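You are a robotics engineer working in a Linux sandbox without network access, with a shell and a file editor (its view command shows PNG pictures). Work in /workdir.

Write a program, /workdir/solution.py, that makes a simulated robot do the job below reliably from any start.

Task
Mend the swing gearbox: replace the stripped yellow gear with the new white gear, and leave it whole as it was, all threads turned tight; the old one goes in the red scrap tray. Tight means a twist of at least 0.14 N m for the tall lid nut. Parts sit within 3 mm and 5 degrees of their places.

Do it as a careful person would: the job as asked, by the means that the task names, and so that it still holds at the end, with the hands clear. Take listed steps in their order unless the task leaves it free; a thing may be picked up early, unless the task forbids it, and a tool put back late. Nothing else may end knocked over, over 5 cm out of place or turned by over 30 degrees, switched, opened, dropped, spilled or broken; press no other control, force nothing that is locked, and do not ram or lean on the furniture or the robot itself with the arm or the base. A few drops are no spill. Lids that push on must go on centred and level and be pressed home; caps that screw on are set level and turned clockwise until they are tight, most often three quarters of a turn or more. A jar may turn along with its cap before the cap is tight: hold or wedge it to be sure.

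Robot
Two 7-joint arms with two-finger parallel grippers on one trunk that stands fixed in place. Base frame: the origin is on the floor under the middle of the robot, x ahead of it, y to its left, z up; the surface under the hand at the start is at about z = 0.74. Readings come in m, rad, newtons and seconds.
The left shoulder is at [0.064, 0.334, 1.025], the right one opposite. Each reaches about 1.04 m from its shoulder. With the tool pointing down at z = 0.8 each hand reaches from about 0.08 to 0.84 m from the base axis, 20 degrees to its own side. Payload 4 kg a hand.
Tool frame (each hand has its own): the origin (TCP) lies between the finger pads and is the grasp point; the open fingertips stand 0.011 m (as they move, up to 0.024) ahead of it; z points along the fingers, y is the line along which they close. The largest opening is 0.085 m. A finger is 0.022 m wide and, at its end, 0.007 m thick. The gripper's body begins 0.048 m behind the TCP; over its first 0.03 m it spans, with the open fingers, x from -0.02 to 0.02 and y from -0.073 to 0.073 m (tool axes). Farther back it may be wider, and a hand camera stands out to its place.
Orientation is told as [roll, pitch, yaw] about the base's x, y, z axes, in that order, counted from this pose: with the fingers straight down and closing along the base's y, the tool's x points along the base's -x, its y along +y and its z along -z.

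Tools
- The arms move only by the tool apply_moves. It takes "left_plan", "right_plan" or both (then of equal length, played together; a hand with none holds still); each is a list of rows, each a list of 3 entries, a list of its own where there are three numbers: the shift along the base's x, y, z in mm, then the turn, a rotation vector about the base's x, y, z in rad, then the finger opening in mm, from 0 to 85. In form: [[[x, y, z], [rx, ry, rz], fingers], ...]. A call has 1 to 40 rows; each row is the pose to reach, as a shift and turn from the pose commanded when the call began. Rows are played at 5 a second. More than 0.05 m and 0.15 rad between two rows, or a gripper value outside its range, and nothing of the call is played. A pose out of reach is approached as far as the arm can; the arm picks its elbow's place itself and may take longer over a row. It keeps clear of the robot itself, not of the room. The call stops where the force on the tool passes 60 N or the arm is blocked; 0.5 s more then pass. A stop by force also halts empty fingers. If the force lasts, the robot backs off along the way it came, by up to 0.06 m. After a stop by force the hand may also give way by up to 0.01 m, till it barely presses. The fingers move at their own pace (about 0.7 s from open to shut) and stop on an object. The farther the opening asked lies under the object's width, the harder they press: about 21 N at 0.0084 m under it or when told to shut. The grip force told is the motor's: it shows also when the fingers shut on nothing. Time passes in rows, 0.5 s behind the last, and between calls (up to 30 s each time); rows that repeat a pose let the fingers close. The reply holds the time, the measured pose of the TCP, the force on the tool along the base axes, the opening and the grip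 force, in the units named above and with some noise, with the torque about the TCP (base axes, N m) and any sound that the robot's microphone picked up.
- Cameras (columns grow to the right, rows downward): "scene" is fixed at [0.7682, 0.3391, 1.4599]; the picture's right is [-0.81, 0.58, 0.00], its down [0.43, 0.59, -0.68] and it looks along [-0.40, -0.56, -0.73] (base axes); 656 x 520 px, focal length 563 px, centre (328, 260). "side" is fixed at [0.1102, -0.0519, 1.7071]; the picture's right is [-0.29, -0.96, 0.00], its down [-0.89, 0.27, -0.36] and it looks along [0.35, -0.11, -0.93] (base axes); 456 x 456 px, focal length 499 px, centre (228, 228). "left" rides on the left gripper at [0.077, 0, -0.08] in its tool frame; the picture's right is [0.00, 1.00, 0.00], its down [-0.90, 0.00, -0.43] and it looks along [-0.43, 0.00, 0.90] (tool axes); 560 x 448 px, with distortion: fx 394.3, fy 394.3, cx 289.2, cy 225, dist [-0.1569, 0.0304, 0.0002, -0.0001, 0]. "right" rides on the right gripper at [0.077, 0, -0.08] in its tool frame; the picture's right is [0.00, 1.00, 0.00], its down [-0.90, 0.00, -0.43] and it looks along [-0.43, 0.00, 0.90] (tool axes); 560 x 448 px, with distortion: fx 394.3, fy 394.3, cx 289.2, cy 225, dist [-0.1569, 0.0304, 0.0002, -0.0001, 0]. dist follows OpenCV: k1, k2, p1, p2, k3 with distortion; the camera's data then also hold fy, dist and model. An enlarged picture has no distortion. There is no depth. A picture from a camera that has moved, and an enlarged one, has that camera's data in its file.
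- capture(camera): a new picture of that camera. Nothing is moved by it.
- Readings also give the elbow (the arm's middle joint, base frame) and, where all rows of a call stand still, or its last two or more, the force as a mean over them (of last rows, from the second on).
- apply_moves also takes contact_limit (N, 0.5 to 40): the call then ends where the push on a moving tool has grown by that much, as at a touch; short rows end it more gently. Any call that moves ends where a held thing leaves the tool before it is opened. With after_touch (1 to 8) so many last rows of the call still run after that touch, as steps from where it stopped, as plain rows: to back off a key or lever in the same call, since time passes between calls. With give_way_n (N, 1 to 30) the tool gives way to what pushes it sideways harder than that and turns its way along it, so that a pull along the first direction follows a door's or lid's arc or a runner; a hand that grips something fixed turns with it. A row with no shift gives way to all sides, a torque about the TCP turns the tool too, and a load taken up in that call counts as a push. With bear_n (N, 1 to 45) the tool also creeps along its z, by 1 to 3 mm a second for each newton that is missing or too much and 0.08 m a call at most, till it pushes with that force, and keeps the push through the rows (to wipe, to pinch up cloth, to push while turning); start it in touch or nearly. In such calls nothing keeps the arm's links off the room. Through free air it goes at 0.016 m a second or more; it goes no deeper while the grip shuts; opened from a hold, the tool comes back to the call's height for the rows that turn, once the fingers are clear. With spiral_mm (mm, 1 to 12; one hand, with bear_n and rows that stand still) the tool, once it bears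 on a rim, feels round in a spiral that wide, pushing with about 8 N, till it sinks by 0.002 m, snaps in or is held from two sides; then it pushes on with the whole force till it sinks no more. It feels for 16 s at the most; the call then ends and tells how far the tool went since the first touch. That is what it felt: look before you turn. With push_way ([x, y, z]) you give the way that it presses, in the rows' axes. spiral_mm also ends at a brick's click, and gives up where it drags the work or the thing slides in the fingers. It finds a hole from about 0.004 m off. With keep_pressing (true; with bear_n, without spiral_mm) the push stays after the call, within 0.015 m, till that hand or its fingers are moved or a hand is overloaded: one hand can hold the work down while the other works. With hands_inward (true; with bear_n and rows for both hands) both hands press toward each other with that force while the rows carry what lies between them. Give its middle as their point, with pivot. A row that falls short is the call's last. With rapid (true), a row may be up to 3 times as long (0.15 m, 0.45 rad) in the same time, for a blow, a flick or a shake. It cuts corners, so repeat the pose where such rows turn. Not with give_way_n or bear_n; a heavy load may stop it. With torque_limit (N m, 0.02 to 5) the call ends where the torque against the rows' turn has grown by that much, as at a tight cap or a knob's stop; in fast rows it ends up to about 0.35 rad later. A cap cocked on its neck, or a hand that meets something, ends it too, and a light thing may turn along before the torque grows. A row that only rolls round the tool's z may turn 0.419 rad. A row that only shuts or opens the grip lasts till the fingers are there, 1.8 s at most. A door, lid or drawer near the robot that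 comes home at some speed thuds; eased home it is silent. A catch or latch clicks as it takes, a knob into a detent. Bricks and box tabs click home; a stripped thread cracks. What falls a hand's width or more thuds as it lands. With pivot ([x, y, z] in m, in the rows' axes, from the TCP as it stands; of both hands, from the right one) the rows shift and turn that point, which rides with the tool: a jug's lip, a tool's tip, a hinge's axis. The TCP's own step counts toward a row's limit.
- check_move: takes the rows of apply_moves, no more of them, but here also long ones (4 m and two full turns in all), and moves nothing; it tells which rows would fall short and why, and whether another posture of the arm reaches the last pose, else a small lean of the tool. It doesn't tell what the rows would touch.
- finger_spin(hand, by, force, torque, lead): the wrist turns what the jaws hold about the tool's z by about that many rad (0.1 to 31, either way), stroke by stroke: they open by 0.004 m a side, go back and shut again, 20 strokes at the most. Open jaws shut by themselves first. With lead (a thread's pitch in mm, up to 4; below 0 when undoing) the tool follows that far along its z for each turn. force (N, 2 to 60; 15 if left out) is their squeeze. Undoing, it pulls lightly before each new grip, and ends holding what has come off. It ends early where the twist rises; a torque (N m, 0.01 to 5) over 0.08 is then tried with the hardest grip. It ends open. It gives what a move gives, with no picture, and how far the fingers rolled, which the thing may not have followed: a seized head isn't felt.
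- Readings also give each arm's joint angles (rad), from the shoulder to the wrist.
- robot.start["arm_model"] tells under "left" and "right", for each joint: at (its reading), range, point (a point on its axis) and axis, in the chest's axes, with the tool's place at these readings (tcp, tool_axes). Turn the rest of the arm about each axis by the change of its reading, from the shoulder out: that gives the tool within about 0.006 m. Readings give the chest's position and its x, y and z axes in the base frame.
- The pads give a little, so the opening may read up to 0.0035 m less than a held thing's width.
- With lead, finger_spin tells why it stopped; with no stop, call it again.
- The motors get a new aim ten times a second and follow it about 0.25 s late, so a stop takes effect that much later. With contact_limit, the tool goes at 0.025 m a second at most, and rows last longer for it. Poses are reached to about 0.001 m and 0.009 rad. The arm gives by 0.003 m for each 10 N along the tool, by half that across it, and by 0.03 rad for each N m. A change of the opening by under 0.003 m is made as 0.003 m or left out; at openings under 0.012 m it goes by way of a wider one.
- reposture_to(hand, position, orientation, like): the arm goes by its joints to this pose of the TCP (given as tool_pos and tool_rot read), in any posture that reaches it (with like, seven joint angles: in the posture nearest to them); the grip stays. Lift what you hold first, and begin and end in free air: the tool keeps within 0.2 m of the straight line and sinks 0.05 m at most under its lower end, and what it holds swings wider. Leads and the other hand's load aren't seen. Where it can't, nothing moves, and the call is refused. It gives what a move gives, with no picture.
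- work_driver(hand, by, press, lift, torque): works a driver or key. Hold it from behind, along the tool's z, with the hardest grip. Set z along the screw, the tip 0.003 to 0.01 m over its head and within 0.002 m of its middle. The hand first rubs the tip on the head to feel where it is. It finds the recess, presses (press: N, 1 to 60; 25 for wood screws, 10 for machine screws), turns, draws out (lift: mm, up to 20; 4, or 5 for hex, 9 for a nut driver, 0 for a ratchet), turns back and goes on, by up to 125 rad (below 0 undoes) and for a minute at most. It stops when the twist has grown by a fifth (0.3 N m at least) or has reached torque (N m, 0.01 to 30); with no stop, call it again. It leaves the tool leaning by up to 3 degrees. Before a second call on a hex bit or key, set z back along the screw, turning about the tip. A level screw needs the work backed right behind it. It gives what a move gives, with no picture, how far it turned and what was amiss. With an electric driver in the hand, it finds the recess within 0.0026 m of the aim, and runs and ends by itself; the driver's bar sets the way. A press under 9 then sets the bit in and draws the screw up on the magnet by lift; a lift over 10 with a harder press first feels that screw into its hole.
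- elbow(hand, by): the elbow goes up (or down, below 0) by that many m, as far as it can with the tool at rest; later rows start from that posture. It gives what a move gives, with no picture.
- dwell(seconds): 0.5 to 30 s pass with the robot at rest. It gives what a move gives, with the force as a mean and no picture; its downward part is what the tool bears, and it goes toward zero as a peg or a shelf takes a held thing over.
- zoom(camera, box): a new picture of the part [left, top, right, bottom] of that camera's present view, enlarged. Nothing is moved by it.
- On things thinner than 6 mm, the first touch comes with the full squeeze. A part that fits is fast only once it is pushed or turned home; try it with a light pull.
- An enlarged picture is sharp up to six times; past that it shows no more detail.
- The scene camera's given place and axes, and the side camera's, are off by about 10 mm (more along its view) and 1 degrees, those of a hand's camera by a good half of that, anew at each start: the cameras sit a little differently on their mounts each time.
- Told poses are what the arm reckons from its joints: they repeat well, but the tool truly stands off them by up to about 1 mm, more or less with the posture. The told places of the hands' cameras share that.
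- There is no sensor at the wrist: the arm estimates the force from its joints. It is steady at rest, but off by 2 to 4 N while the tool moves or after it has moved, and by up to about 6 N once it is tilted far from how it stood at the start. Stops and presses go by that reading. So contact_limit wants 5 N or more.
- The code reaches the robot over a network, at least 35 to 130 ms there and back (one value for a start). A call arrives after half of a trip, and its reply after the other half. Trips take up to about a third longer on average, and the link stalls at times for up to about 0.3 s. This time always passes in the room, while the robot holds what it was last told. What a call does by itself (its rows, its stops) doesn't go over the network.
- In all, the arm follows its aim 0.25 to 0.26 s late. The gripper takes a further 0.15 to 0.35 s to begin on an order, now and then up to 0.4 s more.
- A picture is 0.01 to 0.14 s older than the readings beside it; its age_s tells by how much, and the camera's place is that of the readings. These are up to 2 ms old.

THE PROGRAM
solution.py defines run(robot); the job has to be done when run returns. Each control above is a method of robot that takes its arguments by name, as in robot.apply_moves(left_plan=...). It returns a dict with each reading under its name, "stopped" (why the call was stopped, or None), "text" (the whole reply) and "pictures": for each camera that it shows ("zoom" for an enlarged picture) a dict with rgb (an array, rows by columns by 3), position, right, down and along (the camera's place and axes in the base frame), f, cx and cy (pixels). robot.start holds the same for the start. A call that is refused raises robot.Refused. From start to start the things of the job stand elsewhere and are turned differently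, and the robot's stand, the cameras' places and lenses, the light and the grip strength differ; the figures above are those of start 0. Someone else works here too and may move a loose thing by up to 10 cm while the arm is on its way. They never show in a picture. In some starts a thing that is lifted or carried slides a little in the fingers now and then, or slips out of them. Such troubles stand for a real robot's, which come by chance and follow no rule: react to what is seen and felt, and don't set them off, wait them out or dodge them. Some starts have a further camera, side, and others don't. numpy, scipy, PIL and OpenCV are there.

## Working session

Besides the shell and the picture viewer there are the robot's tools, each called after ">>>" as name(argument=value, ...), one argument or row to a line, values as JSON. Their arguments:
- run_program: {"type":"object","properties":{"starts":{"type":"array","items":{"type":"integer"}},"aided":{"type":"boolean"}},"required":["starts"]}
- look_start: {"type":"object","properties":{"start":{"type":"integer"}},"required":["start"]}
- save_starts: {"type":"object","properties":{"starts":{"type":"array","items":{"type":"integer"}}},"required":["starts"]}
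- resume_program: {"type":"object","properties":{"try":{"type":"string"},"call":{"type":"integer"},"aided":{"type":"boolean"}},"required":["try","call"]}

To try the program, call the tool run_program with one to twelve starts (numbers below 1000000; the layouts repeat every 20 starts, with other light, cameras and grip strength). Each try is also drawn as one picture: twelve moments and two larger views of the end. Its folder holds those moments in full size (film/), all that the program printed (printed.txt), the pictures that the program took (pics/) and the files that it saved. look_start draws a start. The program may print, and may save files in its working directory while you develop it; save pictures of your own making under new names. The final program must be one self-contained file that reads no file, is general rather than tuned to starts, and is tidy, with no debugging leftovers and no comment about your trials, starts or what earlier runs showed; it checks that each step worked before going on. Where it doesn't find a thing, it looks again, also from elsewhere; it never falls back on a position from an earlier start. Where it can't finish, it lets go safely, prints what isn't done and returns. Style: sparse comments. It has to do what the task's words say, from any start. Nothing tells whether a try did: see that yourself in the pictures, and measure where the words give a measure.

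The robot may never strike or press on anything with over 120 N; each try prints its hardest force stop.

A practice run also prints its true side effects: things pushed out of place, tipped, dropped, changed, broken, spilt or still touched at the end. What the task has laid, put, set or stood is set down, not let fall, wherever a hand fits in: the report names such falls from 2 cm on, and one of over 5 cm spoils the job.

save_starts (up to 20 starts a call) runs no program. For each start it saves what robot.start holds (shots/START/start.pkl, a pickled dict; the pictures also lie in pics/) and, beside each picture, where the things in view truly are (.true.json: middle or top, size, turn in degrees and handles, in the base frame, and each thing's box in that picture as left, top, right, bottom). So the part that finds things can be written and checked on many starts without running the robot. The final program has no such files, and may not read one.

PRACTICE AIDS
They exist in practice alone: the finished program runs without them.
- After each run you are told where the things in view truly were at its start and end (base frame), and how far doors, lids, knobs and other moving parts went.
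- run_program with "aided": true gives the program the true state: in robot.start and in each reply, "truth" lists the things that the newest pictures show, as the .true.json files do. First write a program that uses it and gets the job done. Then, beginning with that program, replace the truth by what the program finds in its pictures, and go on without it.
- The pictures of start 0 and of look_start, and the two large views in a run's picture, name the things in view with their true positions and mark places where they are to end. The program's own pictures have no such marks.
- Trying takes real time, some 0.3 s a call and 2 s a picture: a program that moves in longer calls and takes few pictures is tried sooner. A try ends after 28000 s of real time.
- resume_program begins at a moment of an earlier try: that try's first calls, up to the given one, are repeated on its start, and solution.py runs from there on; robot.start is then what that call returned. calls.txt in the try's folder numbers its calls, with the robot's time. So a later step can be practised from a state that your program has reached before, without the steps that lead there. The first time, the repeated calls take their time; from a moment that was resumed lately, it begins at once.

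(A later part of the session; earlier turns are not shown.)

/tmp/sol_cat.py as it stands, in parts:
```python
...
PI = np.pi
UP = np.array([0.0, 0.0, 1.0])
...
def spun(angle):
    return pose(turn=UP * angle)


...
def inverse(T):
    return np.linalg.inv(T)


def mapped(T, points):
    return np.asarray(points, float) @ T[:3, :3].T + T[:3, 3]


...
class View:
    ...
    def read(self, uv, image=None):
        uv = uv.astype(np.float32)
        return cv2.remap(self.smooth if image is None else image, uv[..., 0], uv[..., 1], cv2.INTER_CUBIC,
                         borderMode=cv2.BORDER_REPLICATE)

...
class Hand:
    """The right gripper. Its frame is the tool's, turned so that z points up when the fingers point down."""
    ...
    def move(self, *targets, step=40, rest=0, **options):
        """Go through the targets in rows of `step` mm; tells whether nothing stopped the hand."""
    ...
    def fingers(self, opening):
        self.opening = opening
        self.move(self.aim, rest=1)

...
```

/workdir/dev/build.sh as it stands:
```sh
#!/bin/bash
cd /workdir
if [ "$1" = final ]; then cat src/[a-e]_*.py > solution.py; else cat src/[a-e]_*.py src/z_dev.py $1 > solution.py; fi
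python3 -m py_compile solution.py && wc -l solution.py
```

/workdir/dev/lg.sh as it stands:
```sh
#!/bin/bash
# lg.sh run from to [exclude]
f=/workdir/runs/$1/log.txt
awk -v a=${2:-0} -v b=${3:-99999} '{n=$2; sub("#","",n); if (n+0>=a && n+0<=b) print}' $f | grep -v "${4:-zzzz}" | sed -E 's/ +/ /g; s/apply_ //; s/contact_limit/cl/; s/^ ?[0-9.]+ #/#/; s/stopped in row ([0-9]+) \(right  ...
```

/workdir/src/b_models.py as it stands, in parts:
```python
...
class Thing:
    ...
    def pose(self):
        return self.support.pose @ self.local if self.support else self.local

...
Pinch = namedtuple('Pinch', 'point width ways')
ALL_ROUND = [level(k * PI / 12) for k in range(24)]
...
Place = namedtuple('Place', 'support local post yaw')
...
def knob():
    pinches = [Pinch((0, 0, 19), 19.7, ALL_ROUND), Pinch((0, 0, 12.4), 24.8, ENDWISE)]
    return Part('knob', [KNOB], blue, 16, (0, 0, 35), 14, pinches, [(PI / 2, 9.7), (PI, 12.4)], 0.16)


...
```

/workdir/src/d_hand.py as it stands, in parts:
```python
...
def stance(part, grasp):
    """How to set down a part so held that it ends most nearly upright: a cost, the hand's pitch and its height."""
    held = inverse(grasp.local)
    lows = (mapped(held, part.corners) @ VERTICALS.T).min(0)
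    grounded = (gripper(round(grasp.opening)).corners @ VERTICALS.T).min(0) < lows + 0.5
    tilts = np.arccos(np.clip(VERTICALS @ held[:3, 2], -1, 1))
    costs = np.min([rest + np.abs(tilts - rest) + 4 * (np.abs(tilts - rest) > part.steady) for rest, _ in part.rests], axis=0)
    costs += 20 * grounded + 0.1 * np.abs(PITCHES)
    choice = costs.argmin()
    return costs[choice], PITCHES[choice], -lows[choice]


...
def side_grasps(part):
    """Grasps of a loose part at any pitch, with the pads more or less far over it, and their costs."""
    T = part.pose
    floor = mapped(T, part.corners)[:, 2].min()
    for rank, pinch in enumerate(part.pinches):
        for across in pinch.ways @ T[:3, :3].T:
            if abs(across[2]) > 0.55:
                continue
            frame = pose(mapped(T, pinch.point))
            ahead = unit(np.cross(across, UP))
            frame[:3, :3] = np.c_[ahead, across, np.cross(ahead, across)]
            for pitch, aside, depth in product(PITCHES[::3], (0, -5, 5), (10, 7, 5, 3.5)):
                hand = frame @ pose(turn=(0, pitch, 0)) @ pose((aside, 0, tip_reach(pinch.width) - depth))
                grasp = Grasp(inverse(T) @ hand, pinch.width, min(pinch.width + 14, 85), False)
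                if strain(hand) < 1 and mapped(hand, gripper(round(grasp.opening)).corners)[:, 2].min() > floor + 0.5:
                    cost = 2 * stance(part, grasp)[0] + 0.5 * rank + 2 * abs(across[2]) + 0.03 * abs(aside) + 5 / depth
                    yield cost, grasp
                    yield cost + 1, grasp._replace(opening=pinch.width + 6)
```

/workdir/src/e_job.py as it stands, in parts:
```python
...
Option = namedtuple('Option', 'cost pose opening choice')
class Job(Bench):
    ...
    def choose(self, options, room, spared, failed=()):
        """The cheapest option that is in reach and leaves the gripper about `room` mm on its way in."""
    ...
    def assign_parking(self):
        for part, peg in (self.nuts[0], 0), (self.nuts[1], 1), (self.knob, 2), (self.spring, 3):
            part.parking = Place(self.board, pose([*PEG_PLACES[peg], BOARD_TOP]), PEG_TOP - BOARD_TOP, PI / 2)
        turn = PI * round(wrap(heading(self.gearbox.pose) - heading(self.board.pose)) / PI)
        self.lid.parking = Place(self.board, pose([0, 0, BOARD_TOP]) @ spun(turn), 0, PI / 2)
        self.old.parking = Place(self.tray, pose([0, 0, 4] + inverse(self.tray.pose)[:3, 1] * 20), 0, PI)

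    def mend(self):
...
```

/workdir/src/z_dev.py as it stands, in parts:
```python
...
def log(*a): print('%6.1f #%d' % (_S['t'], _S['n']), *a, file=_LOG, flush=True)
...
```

```bash
cd /workdir; python3 - <<'E'
import re
def sub(f,a,b):
    s=open(f).read(); assert s.count(a)==1,(f,a,s.count(a)); open(f,'w').write(s.replace(a,b))
sub('src/b_models.py',"Pinch((0, 0, 19), 19.7, ALL_ROUND)","Pinch((0, 0, 16.5), 19.7, ALL_ROUND)")
sub('src/d_hand.py',"""    costs = np.min([rest + np.abs(tilts - rest) + 4 * (np.abs(tilts - rest) > part.steady) for rest, _ in part.rests], axis=0)
""","""    costs = np.min([rest + 0.5 * np.abs(tilts - rest) + 4 * (np.abs(tilts - rest) > (0.45 if rest else part.steady))
                    for rest, _ in part.rests], axis=0)
""")
sub('src/d_hand.py',"cost = 2 * stance(part, grasp)[0]","cost = 4 * stance(part, grasp)[0]")
sub('src/e_job.py',"""        self.old.parking = Place(self.tray, pose([0, 0, 4] + inverse(self.tray.pose)[:3, 1] * 20), 0, PI)
""","""        options = []
        for spot in product((-35, -18, 0, 18, 35), (-22, 0, 22), [4]):
            T = pose(mapped(self.tray.pose, spot + self.old.hold), UP * PI)
            options.append(Option(-0.01 * T[1, 3], T, self.old.opening, pose(spot)))
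        self.old.parking = Place(self.tray, self.choose(options, 10, []), 0, PI)
""")
E
OMP_NUM_THREADS=1 python3 dev/t18.py spring,lid > /tmp/a.txt 2>&1 &
OMP_NUM_THREADS=1 python3 dev/t18.py nut > /tmp/b.txt 2>&1; wait; cat /tmp/a.txt /tmp/b.txt
```

```text
12 spring t0 [-98. 151.  18.] side w14 o28 lean 0.00 yaw 1.8 mid [ -0.   0. -19.] clr 0.3 stance [ 0.01  0.1  25.38] strain 0.62 1s
14 spring t90 [48. -4. 15.] side w14 o20 lean 0.15 yaw 0.9 mid [  5.  -0. -20.] clr -12.0 stance [ 0.29  1.1  21.77] strain 0.93 3s
15 spring t0 [-32. 106.   6.] proper w14 o28 lean 0.00 yaw 1.6 mid [  0.  -0. -18.] clr 1.1 stance [ 0.  0. 25.] strain 0.71 0s
6 spring t90 [-51. 179.  18.] side w14 o28 lean 0.15 yaw 2.0 mid [  5.  -0. -20.] clr 1.2 stance [ 0.29  1.1  21.76] strain 0.56 1s
7 spring t90 [-73. 111.   6.] side w14 o20 lean 0.16 yaw 1.9 mid [  5.   0. -20.] clr -2.2 stance [ 1.57  0.   26.37] strain 0.61 2s
49 spring t90 [-10.  43.  14.] side w14 o28 lean 0.45 yaw 2.1 mid [  5.   0. -20.] clr -1.9 stance [ 1.57  0.   26.37] strain 0.51 2s
50 spring t0 [-25.  44.  14.] side w14 o28 lean 0.45 yaw 2.6 mid [  5.   0. -20.] clr 1.6 stance [ 0.05  0.45 27.14] strain 0.76 9s
11 lid t43 [-11.  62.  50.] proper w46 o60 lean 0.75 yaw 1.5 mid [  7.   0. -16.] clr 7.1 stance [ 0.  0. 34.] strain 0.74 0s
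11 knob t180 [-55.  -4.  12.] side w20 o34 lean 0.15 yaw 6.0 mid [  6.  -0. -14.] clr 2.3 stance [ 1.84  1.1  24.7 ] strain 0.85 2s
12 knob t90 [-103.  241.   22.] side w20 o34 lean 0.45 yaw 4.5 mid [  4.   0. -20.] clr 1.5 stance [ 0.12  1.1  24.99] strain 0.70 0s
13 lid t3 [-31. 107.  29.] proper w46 o60 lean 0.06 yaw 1.3 mid [  7.   0. -16.] clr 7.1 stance [ 0.  0. 34.] strain 0.82 0s
13 knob t90 [-97.  64.  10.] side w20 o34 lean 0.00 yaw 1.4 mid [  4.   0. -17.] clr 3.8 stance [ 1.57  0.   26.26] strain 0.78 1s
14 knob t180 [ 40. 387.  13.] side w20 o34 lean 0.30 yaw 1.6 mid [  6.   0. -16.] clr 1.7 stance [ 1.79  1.1  24.86] strain 0.71 1s
16 knob t0 [-22.  75.  20.] proper w20 o34 lean 0.00 yaw 1.6 mid [  0.   0. -23.] clr 4.6 stance [ 0.  0. 35.] strain 0.71 1s
2 lid t9 [ 29. 115.  31.] proper w46 o60 lean 0.17 yaw 1.7 mid [  7.   0. -16.] clr 7.1 stance [ 0.  0. 34.] strain 0.67 0s
2 knob t90 [-74. 238.  10.] side w20 o34 lean 0.60 yaw 2.2 mid [ -2.   0. -21.] clr 0.7 stance [ 0.1   1.   22.31] strain 0.50 2s
3 lid t48 [13. 19. 92.] side w74 o85 lean 0.13 yaw 3.0 mid [ 5. -7. -4.] clr 3.0 stance [ 0.09  0.8  25.01] strain 0.39 0s
5 lid t38 [-12.  18.  87.] side w46 o60 lean 0.38 yaw 2.3 mid [  6.   0. -14.] clr 6.4 stance [ 0.08 -0.7  26.44] strain 0.87 0s
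6 lid t168 [-115.  133.   18.] side w46 o60 lean 0.75 yaw 3.0 mid [ -2.  -0. -22.] clr 1.5 stance [ 1.03  1.1  60.11] strain 0.61 0s
6 knob t180 [-119.  221.   24.] side w20 o34 lean 0.15 yaw 1.6 mid [  6.   0. -14.] clr 1.9 stance [ 1.84  1.1  24.72] strain 0.71 1s
9 lid t180 [-103.  110.   18.] side w46 o60 lean 0.45 yaw 3.3 mid [  6.   0. -15.] clr 6.9 stance [ 1.69  1.1  60.53] strain 0.49 0s
9 knob t90 [-130.  -16.   10.] side w20 o34 lean 0.15 yaw 4.2 mid [ -4.   0. -16.] clr 2.5 stance [ 1.59 -0.1  26.36] strain 0.75 1s
11 nut t81 [-19.  40.  16.] side w20 o34 lean 0.90 yaw 1.4 mid [ -2.   0. -30.] clr 1.8 stance [ 0.06 -0.5  47.35] strain 0.80 1s
11 old t0 [ -13. -198.   14.] proper w15 o29 lean 0.00 yaw 1.5 mid [ -0.  -0. -23.] clr 1.4 stance [ 0.  0. 33.] strain 0.72 1s
12 new t0 [-69. -19.  10.] proper w15 o29 lean 0.00 yaw 2.9 mid [  0.   0. -23.] clr 1.5 stance [ 0.  0. 33.] strain 0.72 1s
12 nut t84 [ 35. 105.   9.] side w20 o26 lean 0.45 yaw 2.6 mid [ 18.   0. -14.] clr 0.4 stance [ 1.48  0.5  29.4 ] strain 0.36 12s
12 nut t81 [-99.  93.   8.] side w11 o25 lean 0.30 yaw 3.5 mid [ -5.  -0. -19.] clr 2.0 stance [ 0.11  1.1  23.51] strain 0.41 1s
12 old t126 [  43. -177.   15.] side w34 o40 lean 0.26 yaw 2.0 mid [ -0.  -0. -18.] clr -0.5 stance [ 0.9   1.1  27.66] strain 0.63 23s
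13 nut t0 [ 7. 93. 20.] proper w20 o34 lean 0.00 yaw 1.6 mid [  0.   0. -34.] clr 7.2 stance [ 0.   0.  53.4] strain 0.71 2s
13 nut t81 [-161. -137.    8.] side w20 o34 lean 0.45 yaw 3.9 mid [  6.   0. -24.] clr 1.8 stance [ 0.1   0.95 39.02] strain 0.72 1s
13 old t0 [  62. -139.   10.] proper w15 o29 lean 0.00 yaw 1.7 mid [  0.   0. -23.] clr 1.5 stance [ 0.  0. 33.] strain 0.68 1s
14 nut t81 [14. 53. 17.] side w20 o34 lean 0.45 yaw 5.1 mid [  6.  -0. -29.] clr -0.2 stance [ 0.09  0.9  41.97] strain 0.54 7s
14 old t0 [ 138. -262.   11.] proper w15 o29 lean 0.00 yaw 5.4 mid [  0.   0. -23.] clr 1.5 stance [ 0.  0. 33.] strain 0.63 1s
15 nut t0 [43. 67. 28.] proper w20 o34 lean 0.00 yaw 2.1 mid [  0.  -0. -34.] clr 3.5 stance [ 0.   0.  53.4] strain 0.53 2s
15 old t0 [  90. -205.   14.] proper w15 o29 lean 0.00 yaw 1.5 mid [ -0.  -0. -23.] clr 1.5 stance [ 0.  0. 33.] strain 0.74 1s
16 nut t81 [-47. 124.   8.] side w20 o34 lean 0.30 yaw 1.4 mid [ 12.   0. -22.] clr 1.9 stance [ 0.12  1.1  41.01] strain 0.79 1s
16 old t0 [  19. -171.   14.] proper w15 o29 lean 0.00 yaw 1.6 mid [  0.  -0. -23.] clr 1.5 stance [ 0.  0. 33.] strain 0.70 1s
2 new t38 [-43. 161.  17.] proper w15 o29 lean 0.65 yaw 1.7 mid [  0.   0. -23.] clr 1.5 stance [ 0.  0. 33.] strain 0.68 1s
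2 old t0 [  -2. -174.   14.] proper w15 o29 lean 0.00 yaw 1.6 mid [  0.  -0. -23.] clr 1.5 stance [ 0.  0. 33.] strain 0.71 1s
3 new t41 [-56. 257.  20.] proper w15 o29 lean 0.71 yaw 1.6 mid [  0.   0. -23.] clr 1.5 stance [ 0.  0. 33.] strain 0.70 1s
3 nut t0 [ 33. 101.  22.] proper w20 o34 lean 0.00 yaw 1.6 mid [ -0.  -0. -34.] clr 7.2 stance [ 0.   0.  53.4] strain 0.71 2s
3 nut t13 [ 78. 142.  35.] proper w20 o34 lean 0.20 yaw 1.6 mid [  0.   0. -34.] clr 7.2 stance [ 0.   0.  53.4] strain 0.71 2s
5 new t0 [-130.   -5.   10.] side w15 o29 lean 0.30 yaw 1.3 mid [  6.   0. -24.] clr 1.0 stance [ 0.03  0.3  34.79] strain 0.85 7s
5 nut t81 [138. 164.   8.] side w20 o34 lean 0.60 yaw 3.8 mid [ -5.   0. -26.] clr 1.1 stance [ 0.12 -0.75 42.43] strain 0.62 0s
5 old t0 [ 1.  0. 62.] proper w15 o29 lean 0.04 yaw 1.4 mid [  0.   0. -23.] clr 0.9 stance [ 0.  0. 33.] strain 0.76 1s
6 nut t83 [-19.  98.   9.] side w20 o34 lean 0.30 yaw 4.4 mid [ 12.  -0. -22.] clr 0.9 stance [ 0.12  1.1  41.01] strain 0.49 0s
6 nut t14 [ -6. 160.  33.] proper w20 o34 lean 0.18 yaw 1.6 mid [ -0.  -0. -34.] clr 7.2 stance [ 0.   0.  53.4] strain 0.71 2s
6 old t0 [ -94. -164.   14.] side w15 o29 lean 0.15 yaw 2.1 mid [  4.  -0. -24.] clr 1.1 stance [ 0.02 -0.15 33.23] strain 0.92 21s
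7 new t0 [-69.  39.  10.] proper w15 o29 lean 0.00 yaw 2.1 mid [  0.   0. -23.] clr 1.5 stance [ 0.  0. 33.] strain 0.59 1s
7 nut t0 [23. 98. 20.] proper w20 o34 lean 0.00 yaw 1.6 mid [  0.   0. -34.] clr 7.2 stance [ 0.   0.  53.4] strain 0.71 2s
7 old t0 [   7. -144.   14.] proper w15 o29 lean 0.00 yaw 1.2 mid [  0.  -0. -23.] clr 1.5 stance [ 0.  0. 33.] strain 0.83 1s
9 old t0 [  40. -244.   14.] proper w15 o29 lean 0.00 yaw 2.5 mid [  0.   0. -23.] clr 1.5 stance [ 0.  0. 33.] strain 0.46 1s
55 nut t81 [-11. 178.  20.] side w20 o34 lean 0.30 yaw 4.0 mid [  8.   0. -22.] clr 0.0 stance [ 0.14  1.1  36.68] strain 0.59 0s
```

```bash
cd /workdir; dev/build.sh
```

```text
1426 solution.py
```

>>> run_program(
  starts=[40,41,49,55],
  aided=true,
)

```text
start 40: the program ran to its end; ended at 873 s after 382 calls; force stops 0; side effects: none; picture: runs/030_start40/film.png
truly, at the start (base frame, m): new white gear middle [0.273, -0.125, 0.75], turned -86.0 degrees; gearbox lid middle [0.39, -0.157, 0.816], turned -90.0 degrees; tall lid nut middle [0.39, -0.108, 0.822], turned -90.0 degrees; tall lid nut middle [0.39, -0.206, 0.822], turned -90.0 degrees; blue swing knob middle [0.39, -0.15, 0.851], turned -90.0 degrees; scrap top [0.413, -0.335, 0.744], turned -109.0 degrees; gearbox leaflet middle [0.683, -0.016, 0.873], turned -89.0 degrees; red scrap tray middle [0.413, -0.335, 0.754], turned -109.0 degrees; table fan motor middle [0.439, -0.147, 0.795], turned -90.0 degrees; gearbox parts board middle [0.355, 0.035, 0.75], turned -90.0 degrees
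truly, at the end (base frame, m): new white gear middle [0.39, -0.15, 0.802], turned -90.0 degrees; gearbox lid middle [0.39, -0.157, 0.816], turned -90.0 degrees; tall lid nut middle [0.39, -0.108, 0.822], turned -8.0 degrees; tall lid nut middle [0.39, -0.206, 0.822], turned -10.0 degrees; blue swing knob middle [0.39, -0.15, 0.851], turned -90.0 degrees; stripped yellow gear middle [0.397, -0.33, 0.754], turned 8.0 degrees; scrap top [0.413, -0.335, 0.744], turned -109.0 degrees; table fan motor middle [0.439, -0.147, 0.795], turned -90.0 degrees; gearbox parts board middle [0.355, 0.035, 0.75], turned -91.0 degrees; red scrap tray middle [0.413, -0.335, 0.754], turned -109.0 degrees; gearbox leaflet middle [0.683, -0.016, 0.873], turned -89.0 degrees; red work shorts middle [0.437, 0.395, 0.767], its own corners (two of the hem, then the upper outer ends) [[0.48, 0.357, 0.741], [0.475, 0.484, 0.741], [0.477, 0.425, 0.753], [0.526, 0.395, 0.741]], the middle of its top edge [0.461, 0.536, 0.774], 24% lying open
The gearbox is mended and the old gear is in the tray.
t=873 elbow -0.34 calls 382

start 41: the program ran to its end; ended at 993 s after 442 calls; force stops 0; side effects: none; picture: runs/030_start41/film.png
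truly, at the start (base frame, m): new white gear middle [0.489, 0.003, 0.757], turned 14.0 degrees; gearbox lid middle [0.39, -0.157, 0.816], turned -90.0 degrees; tall lid nut middle [0.39, -0.108, 0.822], turned -90.0 degrees; tall lid nut middle [0.39, -0.206, 0.822], turned -90.0 degrees; blue swing knob middle [0.39, -0.15, 0.851], turned -90.0 degrees; scrap top [0.461, -0.374, 0.744], turned -56.0 degrees; gearbox parts board middle [0.445, 0.107, 0.75], turned -115.0 degrees; table fan motor middle [0.439, -0.147, 0.795], turned -90.0 degrees; red scrap tray middle [0.461, -0.374, 0.754], turned -56.0 degrees; gearbox leaflet middle [0.725, -0.201, 0.873], turned -90.0 degrees
truly, at the end (base frame, m): new white gear middle [0.39, -0.15, 0.802], turned -118.0 degrees; gearbox lid middle [0.39, -0.157, 0.816], turned -90.0 degrees; tall lid nut middle [0.39, -0.108, 0.822], turned 16.0 degrees; tall lid nut middle [0.39, -0.206, 0.822], turned -75.0 degrees; blue swing knob middle [0.39, -0.15, 0.851], turned -90.0 degrees; scrap top [0.461, -0.374, 0.744], turned -56.0 degrees; table fan motor middle [0.439, -0.147, 0.795], turned -90.0 degrees; gearbox parts board middle [0.445, 0.107, 0.75], turned -115.0 degrees; red scrap tray middle [0.461, -0.374, 0.754], turned -56.0 degrees; gearbox leaflet middle [0.725, -0.201, 0.873], turned -90.0 degrees; red work shorts middle [0.437, 0.395, 0.767], its own corners (two of the hem, then the upper outer ends) [[0.48, 0.357, 0.741], [0.475, 0.484, 0.741], [0.478, 0.425, 0.753], [0.526, 0.395, 0.741]], the middle of its top edge [0.461, 0.536, 0.774], 24% lying open
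The gearbox is mended and the old gear is in the tray.
t=993 elbow -0.34 calls 442

start 49: the program ran to its end; ended at 1049 s after 491 calls; force stops 0; side effects: none; picture: runs/030_start49/film.png
truly, at the start (base frame, m): new white gear middle [0.355, 0.016, 0.762], turned -160.0 degrees; gearbox lid middle [0.39, -0.157, 0.816], turned -90.0 degrees; tall lid nut middle [0.39, -0.108, 0.822], turned -90.0 degrees; tall lid nut middle [0.39, -0.206, 0.822], turned -90.0 degrees; blue swing knob middle [0.39, -0.15, 0.851], turned -90.0 degrees; scrap top [0.427, -0.387, 0.744], turned -61.0 degrees; gearbox leaflet middle [0.683, -0.196, 0.873], turned -88.0 degrees; red scrap tray middle [0.427, -0.387, 0.754], turned -61.0 degrees; table fan motor middle [0.439, -0.147, 0.795], turned -90.0 degrees; gearbox parts board middle [0.348, 0.056, 0.75], turned -125.0 degrees
truly, at the end (base frame, m): new white gear middle [0.39, -0.15, 0.802], turned -157.0 degrees; gearbox lid middle [0.39, -0.157, 0.817], turned -89.0 degrees; tall lid nut middle [0.39, -0.108, 0.822], turned -164.0 degrees; tall lid nut middle [0.39, -0.206, 0.822], turned 63.0 degrees; blue swing knob middle [0.39, -0.15, 0.851], turned -107.0 degrees; stripped yellow gear middle [0.443, -0.379, 0.754], turned 8.0 degrees; scrap top [0.427, -0.387, 0.744], turned -61.0 degrees; table fan motor middle [0.439, -0.147, 0.795], turned -90.0 degrees; gearbox parts board middle [0.353, 0.056, 0.75], turned -125.0 degrees; gearbox leaflet middle [0.683, -0.196, 0.873], turned -88.0 degrees; red scrap tray middle [0.427, -0.387, 0.754], turned -61.0 degrees; red work shorts middle [0.437, 0.395, 0.767], its own corners (two of the hem, then the upper outer ends) [[0.48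, 0.357, 0.741], [0.475, 0.484, 0.741], [0.478, 0.425, 0.753], [0.526, 0.395, 0.741]], the middle of its top edge [0.461, 0.536, 0.774], 24% lying open
The gearbox is mended and the old gear is in the tray.
t=1049 elbow -0.34 calls 491

start 55: the program ran to its end; ended at 960 s after 445 calls; force stops 0; side effects: none; picture: runs/030_start55/film.png
truly, at the start (base frame, m): new white gear middle [0.413, -0.002, 0.762], turned -17.0 degrees; gearbox lid middle [0.39, -0.157, 0.816], turned -90.0 degrees; tall lid nut middle [0.39, -0.108, 0.822], turned -90.0 degrees; tall lid nut middle [0.39, -0.206, 0.822], turned -90.0 degrees; blue swing knob middle [0.39, -0.15, 0.851], turned -90.0 degrees; scrap top [0.483, -0.378, 0.744], turned -80.0 degrees; gearbox leaflet middle [0.705, -0.078, 0.873], turned -87.0 degrees; table fan motor middle [0.439, -0.147, 0.795], turned -90.0 degrees; red scrap tray middle [0.483, -0.378, 0.754], turned -80.0 degrees; gearbox parts board middle [0.397, 0.056, 0.75], turned -78.0 degrees
truly, at the end (base frame, m): new white gear middle [0.39, -0.151, 0.802], turned -23.0 degrees; gearbox lid middle [0.391, -0.157, 0.816], turned -90.0 degrees; tall lid nut middle [0.39, -0.108, 0.822], turned 17.0 degrees; tall lid nut middle [0.39, -0.206, 0.822], turned 3.0 degrees; blue swing knob middle [0.39, -0.15, 0.851], turned -90.0 degrees; stripped yellow gear middle [0.502, -0.375, 0.754], turned 4.0 degrees; table fan motor middle [0.439, -0.147, 0.795], turned -90.0 degrees; gearbox parts board middle [0.397, 0.056, 0.75], turned -78.0 degrees; gearbox leaflet middle [0.705, -0.078, 0.873], turned -87.0 degrees; red scrap tray middle [0.483, -0.378, 0.754], turned -80.0 degrees; red work shorts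 middle [0.437, 0.395, 0.767], its own corners (two of the hem, then the upper outer ends) [[0.48, 0.357, 0.741], [0.475, 0.484, 0.741], [0.478, 0.425, 0.753], [0.526, 0.395, 0.741]], the middle of its top edge [0.461, 0.536, 0.774], 24% lying open
The gearbox is mended and the old gear is in the tray.
t=960 elbow -0.34 calls 445
```

```bash
cd /workdir; for r in 40 41 49 55; do echo == $r; grep -n "finger\| screw\|TRUE tall" runs/030_start$r/log.txt | awk '/ screw /{p=1} p' | sed -E 's/ +/ /g; s/w[0-9.]+ g[0-9]+ ey.*q7 -?[0-9.]+//; s/\[[-0-9. ,]+\] \[/[/; s/.force.: 20, //; s/, .lead.: 0.8//' | cut -c1-230; done | head -120
```

```text
== 40
734: 564.3 #281 screw lid nut
735: 569.5 #282 TRUE tall lid nut (0.39, -0.108, 0.825) -104.0 0
740: 586.8 #286 TRUE tall lid nut (0.39, -0.108, 0.824) -10.0 0
741: 586.8 #286 TRUE tall lid nut (0.416, -0.008, 0.772) -66.0 0
746: 603.7 #290 TRUE tall lid nut (0.39, -0.108, 0.824) 82.0 0
751: 620.7 #294 TRUE tall lid nut (0.39, -0.108, 0.823) 173.0 0
756: 637.4 #298 TRUE tall lid nut (0.39, -0.108, 0.822) -96.0 0
757: 637.4 #298 TRUE tall lid nut (0.416, -0.008, 0.772) -66.0 0
762: 654.1 #302 TRUE tall lid nut (0.39, -0.108, 0.822) 1.0 0
767: 672.0 #305 TRUE tall lid nut (0.39, -0.108, 0.822) -5.0 0
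768: 672.0 #305 finger 0 {'by': 0.7, 'torque': 0.2} [0.003, -0.002, -2.974] F [1.8 0. 0.4] Tz -0.23  fingers rolled: 0.035 strokes: 2 stopped: the twist at the wrist rose to the torque asked for
772: 685.9 #308 TRUE tall lid nut (0.39, -0.108, 0.822) -8.0 0
773: 685.9 #308 TRUE tall lid nut (0.416, -0.008, 0.772) -66.0 0
774: 685.9 #308 finger 0 {'by': 0.35, 'torque': 0.25} [-0.003, 0.002, -3.052] F [0.8 0.5 1.5] Tz -0.15  fingers rolled: 0.122 strokes: 2 stopped: the twist at the wrist rose to the torque asked for
775: 685.9 #308 -> screw lid nut True [ 389.86 -108.67 801.59] r[-0.002, 0.0, -0.002]
802: 703.1 #321 TRUE tall lid nut (0.416, -0.008, 0.794) -66.0 0
808: 706.6 #323 TRUE tall lid nut (0.389, -0.207, 0.895) 24.0 0
810: 709.4 #324 TRUE tall lid nut (0.39, -0.108, 0.822) -8.0 0
811: 709.4 #324 TRUE tall lid nut (0.389, -0.207, 0.848) 24.0 0
814: 709.4 #326 TRUE tall lid nut (0.389, -0.207, 0.847) 24.0 0
829: 711.3 #327 TRUE tall lid nut (0.39, -0.207, 0.841) 24.0 0
833: 714.1 #328 TRUE tall lid nut (0.39, -0.108, 0.822) -8.0 0
834: 714.1 #328 TRUE tall lid nut (0.39, -0.206, 0.825) 23.0 0
837: 714.1 #328 screw lid nut
838: 719.3 #329 TRUE tall lid nut (0.39, -0.206, 0.825) -105.0 0
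843: 736.6 #333 TRUE tall lid nut (0.39, -0.206, 0.824) -14.0 0
845: 738.0 #334 TRUE tall lid nut (0.39, -0.108, 0.822) -8.0 0
849: 753.5 #337 TRUE tall lid nut (0.39, -0.206, 0.824) 81.0 0
851: 754.7 #338 TRUE tall lid nut (0.39, -0.206, 0.824) 80.0 0
855: 770.4 #341 TRUE tall lid nut (0.39, -0.206, 0.823) 171.0 0
857: 771.9 #342 TRUE tall lid nut (0.39, -0.108, 0.822) -8.0 0
861: 787.3 #345 TRUE tall lid nut (0.39, -0.206, 0.822) -98.0 0
866: 804.2 #349 TRUE tall lid nut (0.39, -0.206, 0.822) 0.0 0
870: 821.5 #352 TRUE tall lid nut (0.39, -0.206, 0.822) -5.0 0
871: 821.5 #352 finger 0 {'by': 0.7, 'torque': 0.2} [-0.002, 0.0, -2.964] F [1.4 1. 0.9] Tz -0.1  fingers rolled: 0.035 strokes: 2 stopped: the twist at the wrist rose to the torque asked for
872: 822.5 #353 TRUE tall lid nut (0.39, -0.108, 0.822) -8.0 0
875: 835.7 #355 TRUE tall lid nut (0.39, -0.206, 0.822) -10.0 0
876: 835.7 #355 finger 0 {'by': 0.35, 'torque': 0.25} [-0.003, -0.002, -3.103] F [ 1. -0.2 1.7] Tz -0.12  fingers rolled: 0.122 strokes: 2 stopped: the twist at the wrist rose to the torque asked for
877: 835.7 #355 -> screw lid nut True [ 389.55 -206.8 801.76] r[-0.002, 0.0, -0.002]
== 41
841: 692.8 #341 screw lid nut
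842: 698.0 #342 TRUE tall lid nut (0.39, -0.108, 0.825) -85.0 0
847: 715.5 #346 TRUE tall lid nut (0.39, -0.108, 0.824) 6.0 0
852: 733.2 #350 TRUE tall lid nut (0.39, -0.108, 0.824) 97.0 0
853: 733.2 #350 TRUE tall lid nut (0.483, 0.043, 0.772) -134.0 0
858: 750.3 #354 TRUE tall lid nut (0.39, -0.108, 0.823) -172.0 0
863: 768.1 #358 TRUE tall lid nut (0.39, -0.108, 0.822) -81.0 0
869: 785.7 #362 TRUE tall lid nut (0.39, -0.108, 0.822) 27.0 0
870: 785.7 #362 TRUE tall lid nut (0.483, 0.043, 0.772) -134.0 0
875: 803.0 #365 TRUE tall lid nut (0.39, -0.108, 0.822) 17.0 0
876: 803.0 #365 finger 0 {'by': 0.7, 'torque': 0.2} [0.0, 0.002, -3.112] F [ 1.1 0.4 -0.9] Tz -0.1  fingers rolled: 0.157 strokes: 2 stopped: the twist at the wrist rose to the torque asked for
879: 811.5 #368 TRUE tall lid nut (0.39, -0.108, 0.822) 16.0 0
880: 811.5 #368 finger 0 {'by': 0.35, 'torque': 0.25} [0.0, 0.002, -3.135] F [ 0.7 0. -1.3] Tz -0.02  fingers rolled: 0.349 strokes: 1
881: 811.5 #368 -> screw lid nut True [ 389.36 -109.51 801.68] r[-0.002, -0.001, 0.003]
907: 827.3 #380 TRUE tall lid nut (0.483, 0.042, 0.772) -134.0 1
909: 829.0 #381 TRUE tall lid nut (0.484, 0.043, 0.795) -134.0 1
915: 832.5 #383 TRUE tall lid nut (0.39, -0.207, 0.894) -48.0 1
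917: 835.2 #384 TRUE tall lid nut (0.39, -0.108, 0.822) 16.0 0
918: 835.2 #384 TRUE tall lid nut (0.39, -0.207, 0.847) -48.0 1
920: 835.2 #385 TRUE tall lid nut (0.391, -0.207, 0.847) -48.0 1
936: 837.1 #387 TRUE tall lid nut (0.391, -0.206, 0.841) -48.0 1
938: 839.8 #388 TRUE tall lid nut (0.39, -0.108, 0.822) 16.0 0
939: 839.8 #388 TRUE tall lid nut (0.39, -0.206, 0.825) -48.0 0
942: 839.8 #388 screw lid nut
943: 845.0 #389 TRUE tall lid nut (0.39, -0.206, 0.825) -176.0 0
948: 862.1 #393 TRUE tall lid nut (0.39, -0.206, 0.824) -85.0 0
950: 863.4 #394 TRUE tall lid nut (0.39, -0.108, 0.822) 16.0 0
954: 878.9 #397 TRUE tall lid nut (0.39, -0.206, 0.824) 6.0 0
959: 896.4 #401 TRUE tall lid nut (0.39, -0.206, 0.823) 97.0 0
964: 913.8 #405 TRUE tall lid nut (0.39, -0.206, 0.822) -171.0 0
966: 915.1 #406 TRUE tall lid nut (0.39, -0.108, 0.822) 16.0 0
970: 931.1 #409 TRUE tall lid nut (0.39, -0.206, 0.822) -62.0 0
974: 948.1 #412 TRUE tall lid nut (0.39, -0.206, 0.822) -75.0 0
975: 948.1 #412 finger 0 {'by': 0.7, 'torque': 0.2} [0.0, -0.005, -3.123] F [ 1.5 0.9 -0.7] Tz -0.03  fingers rolled: 0.157 strokes: 2 stopped: the twist at the wrist rose to the torque asked for
978: 956.6 #415 finger 0 {'by': 0.35, 'torque': 0.25} [-0.002, 0.004, -3.14] F [0.1 1. 0.5] Tz -0.01  fingers rolled: 0.349 strokes: 1
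979: 956.6 #415 -> screw lid nut True [ 389.57 -206.96 801.82] r[-0.001, -0.001, 0.003]
== 49
934: 754.2 #390 screw lid nut
935: 759.4 #391 TRUE tall lid nut (0.39, -0.108, 0.825) 77.0 0
940: 776.4 #395 TRUE tall lid nut (0.39, -0.108, 0.824) 172.0 0
945: 793.0 #399 TRUE tall lid nut (0.39, -0.108, 0.824) -96.0 0
946: 793.0 #399 TRUE tall lid nut (0.379, -0.014, 0.772) -49.0 0
951: 809.5 #403 TRUE tall lid nut (0.39, -0.108, 0.823) -5.0 0
953: 810.9 #404 TRUE tall lid nut (0.39, -0.108, 0.823) -6.0 0
957: 826.1 #407 TRUE tall lid nut (0.39, -0.108, 0.822) 85.0 0
958: 826.1 #407 TRUE tall lid nut (0.379, -0.014, 0.772) -49.0 0
963: 842.9 #411 TRUE tall lid nut (0.39, -0.108, 0.822) -153.0 0
967: 860.3 #414 TRUE tall lid nut (0.39, -0.108, 0.822) -163.0 0
968: 860.3 #414 finger 0 {'by': 0.7, 'torque': 0.2} [-0.002, -0.003, 3.138] F [-1.4 0.8 0.8] Tz -0.06  fingers rolled: 0.157 strokes: 2 stopped: the twist at the wrist rose to the torque asked for
971: 868.4 #417 TRUE tall lid nut (0.39, -0.108, 0.822) -164.0 0
972: 868.4 #417 TRUE tall lid nut (0.379, -0.014, 0.772) -49.0 0
973: 868.4 #417 finger 0 {'by': 0.35, 'torque': 0.25} [0.002, 0.0, -3.128] F [-1.8 0.7 1.2] Tz -0.07  fingers rolled: 0.349 strokes: 1
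974: 868.4 #417 -> screw lid nut True [ 390.55 -107.97 801.82] r[-0.0, -0.001, 0.004]
1000: 883.3 #429 TRUE tall lid nut (0.38, -0.014, 0.772) -49.0 0
1002: 885.2 #430 TRUE tall lid nut (0.379, -0.013, 0.794) -49.0 0
1007: 885.2 #431 TRUE tall lid nut (0.39, -0.108, 0.822) -164.0 0
1008: 885.2 #431 TRUE tall lid nut (0.38, -0.014, 0.794) -49.0 0
1009: 888.9 #432 TRUE tall lid nut (0.39, -0.207, 0.894) 45.0 0
1011: 891.7 #433 TRUE tall lid nut (0.39, -0.206, 0.847) 45.0 0
1013: 891.7 #434 TRUE tall lid nut (0.39, -0.108, 0.822) -164.0 0
1029: 893.6 #436 TRUE tall lid nut (0.39, -0.206, 0.842) 46.0 0
1031: 896.3 #437 TRUE tall lid nut (0.39, -0.206, 0.825) 46.0 0
1034: 896.3 #437 screw lid nut
1035: 901.5 #438 TRUE tall lid nut (0.39, -0.206, 0.825) -83.0 0
1037: 902.8 #439 TRUE tall lid nut (0.39, -0.108, 0.822) -164.0 0
1041: 918.6 #442 TRUE tall lid nut (0.39, -0.206, 0.824) 11.0 0
1046: 935.1 #446 TRUE tall lid nut (0.39, -0.206, 0.824) 105.0 0
1051: 951.7 #450 TRUE tall lid nut (0.39, -0.206, 0.823) -158.0 0
1053: 953.1 #451 TRUE tall lid nut (0.39, -0.108, 0.822) -164.0 0
1057: 968.5 #454 TRUE tall lid nut (0.39, -0.206, 0.823) -66.0 0
1062: 985.1 #458 TRUE tall lid nut (0.39, -0.206, 0.822) 90.0 0
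1066:1003.2 #461 TRUE tall lid nut (0.39, -0.206, 0.822) 68.0 0
1067:1003.2 #461 finger 0 {'by': 0.7, 'torque': 0.2} [0.0, -0.001, 2.985] F [-1.7 1.4 0.4] Tz -0.05  fingers rolled: 0.384 strokes: 2 stopped: the twist at the wrist rose to the torque asked for
1068:1004.1 #462 TRUE tall lid nut (0.39, -0.108, 0.822) -164.0 0
1071:1012.5 #464 TRUE tall lid nut (0.39, -0.206, 0.822) 63.0 0
1072:1012.5 #464 finger 0 {'by': 0.35, 'torque': 0.25} [0.0, -0.004, -3.136] F [-1.2 0.9 -0.4] Tz -0.12  fingers rolled: 0.349 strokes: 1
1073:1012.5 #464 -> screw lid nut True [ 390.68 -205.82 801.79] r[-0.0, -0.001, 0.005]
== 55
819: 648.9 #344 screw lid nut
```

```bash
cd /workdir; W=260 dev/lg.sh 030_start41 339 370 TRUE; echo; W=260 dev/lg.sh 030_start40 296 309 TRUE; for r in 40 41 49 55; do grep -o " g[0-9]* " runs/030_start$r/log.txt | sort | uniq -c | sort -k2 | tr '\n' ' '; echo; done
```

```text
#339 sight_held lid nut was [-0.45 -0.46 -53.78] r[-0.002, 0.0, 0.261]
#339 fit NUT 0.59 moved [-0.5 -0.27 -0.12]
#339 fit NUT 0.62 moved [-0.54 -0.28 -0.2 ]
#339 fit NUT 0.36 moved [-0.23 -0.26 0.72]
#339 fit NUT 0.26 moved [-0.1 -0.27 -0.08]
#339 fit NUT 0.28 moved [0.02 -0.27 -0.2 ]
#339 fit NUT 0.24 moved [-0.11 -0.25 0.21]
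#339 fit NUT 0.26 moved [-0.09 -0.19 -0.66]
#339 fit NUT 0.26 moved [-0.04 -0.16 0.35]
#339 -> sight_held lid nut None local [0.08 -0.19 -53.99] r[-0.009, -0.001, 0.261]
#339 fit GEARBOX 0.53 moved [0.15 -0.45 -0. ]
#339 fit GEARBOX 0.62 moved [0.61 -0.48 -0.01]
#339 -> track gearbox True [389.51 -151.6 739.74] r[-0.002, -0.001, 0.003]
#339 lower lid nut
#340 3 [389.4 -108.5 875.4] [0.012, 0.002, -3.14] F [-0.1 1. -0.8] Tz -0.2 w19.7 g26 sw142
#341 10 {'cl': 6} [389.5 -108.8 859.3] [0.012, 0.002, -3.14] F [0.6 -0.7 2.3] Tz 0.04 w19.7 g27 sw143
#341 -> lower lid nut True [389.53 -109.26 805.31] r[0.003, -0.003, -2.879]
#341 screw lid nut
#342 23 [389.5 -108.9 859.3] [0.011, -0.002, 0.902] F [-0.3 1.6 5.3] Tz -0.26 w19.2 g26 sw148
#343 2 [389.5 -108.9 859.3] [0.009, 0.0, 0.901] F [1. 0.2 0. ] Tz -0.24 w31.3 g0 sw147
#344 34 [389.4 -109.3 859.1] [0.004, -0.001, -0.382] F [1.4 0.1 -0.3] Tz 0.02 w31.3 g0 sw161
#345 2 [389.4 -109.4 859.1] [0.004, -0.001, -0.382] F [1. -0.1 -0.3] Tz -0.02 w20.0 g14 sw161
#346 32 [389.6 -108.9 859. ] [0.002, -0.003, 1.204] F [-0.3 1.7 2.3] Tz -0.09 w20.0 g14 sw146
#347 2 [389.6 -108.9 859. ] [0.002, -0.004, 1.197] F [0.7 -0.3 -0.5] Tz -0.13 w30.8 g0 sw146
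#348 32 [389.7 -109.2 858.5] [0.0, -0.002, -0.379] F [0.9 -0.3 0.4] Tz -0.05 w30.8 g0 sw160
#349 2 [389.6 -109.5 858.6] [-0.003, -0.002, -0.38] F [0.5 0. 0.5] Tz -0.06 w20.0 g13 sw159
#350 32 [389.1 -108.9 858.4] [-0.002, -0.005, 1.199] F [-1. 2.4 1.7] Tz 0.04 w20.0 g13 sw144
#351 2 [389.3 -109.1 858.3] [-0.002, -0.005, 1.201] F [2. 0.1 -0.7] Tz -0.07 w30.8 g0 sw144
#352 32 [389.3 -109.3 858.3] [0.002, -0.003, -0.384] F [1. 0.5 -0.4] Tz 0.01 w30.8 g0 sw160
#353 2 [389.3 -109.6 858.2] [0.002, -0.002, -0.384] F [1.1 0.7 -1. ] Tz 0.05 w20.0 g14 sw160
#354 32 [389.8 -108.7 858. ] [0.003, -0.002, 1.197] F [-0.6 2.2 2.2] Tz 0.04 w20.0 g13 sw143
#355 2 [389.8 -108.7 858. ] [0.003, -0.002, 1.195] F [0.7 0. -0.3] Tz 0.05 w30.8 g0 sw143
#356 32 [389.8 -109.1 857.7] [0.0, -0.005, -0.38] F [2. -0.2 -0.8] Tz -0.14 w30.8 g0 sw160
#357 2 [389.2 -109.2 857.8] [-0.002, -0.004, -0.38] F [1.9 0.4 -0.6] Tz -0.12 w20.0 g13 sw160
#358 32 [389.6 -108.6 857.4] [-0.002, -0.002, 1.201] F [0.8 1.2 2.6] Tz -0.02 w20.0 g14 sw144
#359 2 [389.7 -109.6 856.3] [-0.002, -0.002, 1.199] F [1.9 0. -0.8] Tz 0.1 w30.8 g0 sw144
#360 32 [389.6 -108.9 857.1] [0.002, -0.002, -0.373] F [0.9 0.3 -1. ] Tz -0.08 w30.8 g0 sw158
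#361 2 [389.4 -109.4 857.1] [-0.002, -0.002, -0.384] F [1.9 1.2 -1.6] Tz -0.15 w20.0 g13 sw157
#362 32 [389.6 -109.1 856.6] [-0.004, 0.0, 1.201] F [1.1 0. 0.6] Tz 0.05 w19.7 g15 sw142
#363 2 [389.6 -109.1 856.6] [-0.004, 0.0, 1.201] F [1.1 0.2 0.4] Tz 0.01 w30.5 g0 sw142
#364 16 [389.5 -109.4 855.8] [0.0, 0.002, -2.777] F [1.2 0.8 -1.4] Tz -0.16 w30.8 g0 sw143
#365 finger 0 {'by': 0.7, 'force': 20, 'torque': 0.2, 'lead': 0.8} [389.2 -109.1 856.1] [0.0, 0.002, -3.112] F [1.1 0.4 -0.9] Tz -0.1 w30.0 g0 sw139 fingers rolled: 0.157 strokes: 2 stopped: the twist at the wrist rose to the torque asked for
#366 2 [389.2 -109.1 856.1] [0.0, 0.002, -3.112] F [1.1 0.4 -1. ] Tz -0.1 w30.0 g0 sw139
#367 3 [389.5 -109.1 855.7] [0.002, 0.0, -2.779] F [1.8 -0.1 -0.1] Tz -0.11 w30.0 g0 sw141
#368 finger 0 {'by': 0.35, 'force': 20, 'torque': 0.25, 'lead': 0.8} [389.8 -109.3 855.7] [0.0, 0.002, -3.135] F [0.7 0. -1.3] Tz -0.02 w30.0 g0 sw122 fingers rolled: 0.349 strokes: 1
#368 -> screw lid nut True [389.36 -109.51 801.68] r[-0.002, -0.001, 0.003]
#369 2 [389.8 -109.3 855.7] [0.0, 0.002, -3.135] F [0.7 0. -1.2] Tz -0.02 w30.0 g0 sw122
#370 5 [389.4 -109.4 879.9] [0.0, 0.002, -3.135] F [1.2 0.3 -1.5] Tz -0.08 w30.0 g0 sw120

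#296 32 [390. -108.6 856.9] [0.0, 0.0, -0.377] F [0.7 0. -0.3] Tz -0.19 w30.4 g0 sw149
#297 2 [390. -108.5 857.9] [0.002, 0.0, -0.377] F [1.5 -0.1 -0.5] Tz -0.19 w19.1 g17 sw148
#298 32 [389.8 -108.1 857.3] [0.0, -0.003, 1.199] F [0.7 1.4 0.2] Tz -0.26 w19.1 g17 sw130
#299 2 [389.8 -108.2 857.3] [0.0, -0.003, 1.201] F [1.3 0.9 0.3] Tz -0.25 w30.4 g0 sw130
#300 32 [390.1 -108.6 856.5] [0.004, -0.002, -0.377] F [1.2 -0.6 1.6] Tz -0.17 w30.4 g0 sw149
#301 2 [390.2 -108.7 857.3] [-0.002, 0.002, -0.379] F [-0.2 -0.8 3.6] Tz -0.17 w19.1 g18 sw148
#302 32 [389.5 -108.3 856.7] [-0.003, 0.002, 1.206] F [0.5 0. 1. ] Tz 0.01 w19.5 g18 sw133
#303 2 [389.5 -108.3 856.7] [-0.003, 0.002, 1.206] F [1.5 -0.6 0.5] Tz -0.14 w30.7 g0 sw133
#304 16 [390.2 -108.5 855.8] [0.005, -0.002, -2.779] F [1.4 1.1 1. ] Tz -0.28 w30.7 g0 sw135
#305 finger 0 {'by': 0.7, 'force': 20, 'torque': 0.2, 'lead': 0.8} [390.3 -108.1 856. ] [0.003, -0.002, -2.974] F [1.8 0. 0.4] Tz -0.23 w29.0 g0 sw133 fingers rolled: 0.035 strokes: 2 stopped: the twist at the wrist rose to the torque asked for
#306 2 [390.3 -108.1 856. ] [0.003, -0.002, -2.974] F [1.8 0.1 0.4] Tz -0.23 w29.0 g0 sw133
#307 2 [389.9 -108.4 855.5] [0.002, 0.005, -2.781] F [1.2 -0.2 0. ] Tz -0.12 w29.0 g0 sw133
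#308 finger 0 {'by': 0.35, 'force': 20, 'torque': 0.25, 'lead': 0.8} [389.8 -108.3 855.7] [-0.003, 0.002, -3.052] F [0.8 0.5 1.5] Tz -0.15 w30.4 g0 sw130 fingers rolled: 0.122 strokes: 2 stopped: the twist at the wrist rose to the torque asked for
#308 -> screw lid nut True [389.86 -108.67 801.59] r[-0.002, 0.0, -0.002]
#309 2 [389.8 -108.3 855.7] [-0.003, 0.002, -3.052] F [0.7 0.5 1.5] Tz -0.14 w30.4 g0 sw130
    142  g0        3  g16       13  g17        4  g18        1  g22        9  g23       20  g24       29  g25       28  g26        8  g27        6  g28  
    164  g0        1  g12       11  g13        7  g14        1  g15       16  g25       22  g26       28  g27       36  g28        6  g29        1  g33        6  g34  
    179  g0       14  g10        3  g11        6  g16       25  g20       38  g21       36  g22       11  g23        2  g24        3  g9  
    167  g0        1  g11        9  g12        9  g13        1  g14        7  g24        9  g25       34  g26       20  g27       34  g28        3  g29  
```

```bash
cd /workdir; head -3 runs/030_start41/calls.txt; sed -n 362,372p runs/030_start41/calls.txt | cut -c1-150; cat > dev/x_tight.py <<'E'

def _measure(robot):
    hand = Hand(robot); hand.opening = 30; hand.aim = hand.pose
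    centre = hand.pose[:3, 3].copy()
    def tz(): return robot.dwell(seconds=0.6)['right_wrist_torque'][2]
    for squeeze, turn in (9, 0.0), (9, 0.03), (9, 0.06), (3, 0.4), (4.5, 0.4), (6, 0.4), (9, 0.12), (9, 0.25), (9, 0.4), (19, 0.12), (19, 0.25):
        hand.move(pose(centre) @ spun(3.5), rest=2)
        hand.fingers(19.8 - squeeze)
        hand.move(*(pose(centre) @ spun(3.5 - t) for t in np.linspace(0, turn, 6)[1:]), rest=2)
        a = tz(); a2 = tz()
        g = robot.dwell(seconds=0.5)['right_grip_force']
        hand.fingers(30); b = tz()
        rep = robot.capture(camera='right')
        log('MEASURE squeeze', squeeze, 'turn', turn, 'grip', g, 'Tz', a, a2, b, 'diff %.3f' % (a2 - b), [(t['name'][:9], t['yaw']) for t in rep.get('truth', []) if 'nut' in t['name'] or 'motor' in t['name']])
_run = _measure
E
dev/build.sh dev/x_tight.py
```

```text
1 4.0 s apply_moves
2 6.7 s reposture_to
3 7.6 s apply_moves
362 785.7 s apply_moves
363 787.1 s apply_moves
364 790.9 s apply_moves
365 803.0 s finger_spin
366 803.9 s apply_moves
367 805.1 s apply_moves
368 811.5 s finger_spin
369 812.4 s apply_moves
370 814.0 s apply_moves
371 814.0 s capture
372 814.1 s zoom
1441 solution.py
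```

>>> resume_program(
  try="030_start41",
  call=369,
  aided=true,
)

```text
start 41: the program ran to its end; ended at 931 s after 99 calls; force stops 0; side effects: none; picture: runs/031_start41/film.png
truly, at the start (base frame, m): new white gear middle [0.489, 0.003, 0.757], turned 14.0 degrees; gearbox lid middle [0.39, -0.157, 0.816], turned -90.0 degrees; tall lid nut middle [0.39, -0.108, 0.822], turned -90.0 degrees; tall lid nut middle [0.39, -0.206, 0.822], turned -90.0 degrees; blue swing knob middle [0.39, -0.15, 0.851], turned -90.0 degrees; scrap top [0.461, -0.374, 0.744], turned -56.0 degrees; gearbox parts board middle [0.445, 0.107, 0.75], turned -115.0 degrees; table fan motor middle [0.439, -0.147, 0.795], turned -90.0 degrees; red scrap tray middle [0.461, -0.374, 0.754], turned -56.0 degrees; gearbox leaflet middle [0.725, -0.201, 0.873], turned -90.0 degrees
truly, at the end (base frame, m): new white gear middle [0.39, -0.15, 0.802], turned -118.0 degrees; gearbox lid middle [0.39, -0.157, 0.816], turned -90.0 degrees; tall lid nut middle [0.39, -0.108, 0.822], turned 12.0 degrees; tall lid nut middle [0.483, 0.043, 0.772], turned -134.0 degrees; blue swing knob middle [0.403, 0.164, 0.764], turned -175.0 degrees; scrap top [0.461, -0.374, 0.744], turned -56.0 degrees; table fan motor middle [0.439, -0.147, 0.795], turned -90.0 degrees; gearbox parts board middle [0.445, 0.107, 0.75], turned -115.0 degrees; red scrap tray middle [0.461, -0.374, 0.754], turned -56.0 degrees; gearbox leaflet middle [0.725, -0.201, 0.873], turned -90.0 degrees; red work shorts middle [0.437, 0.395, 0.767], its own corners (two of the hem, then the upper outer ends) [[0.48, 0.357, 0.741], [0.475, 0.484, 0.741], [0.478, 0.425, 0.753], [0.526,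 0.395, 0.741]], the middle of its top edge [0.461, 0.536, 0.774], 24% lying open
t=931 elbow -0.21 calls 99
```

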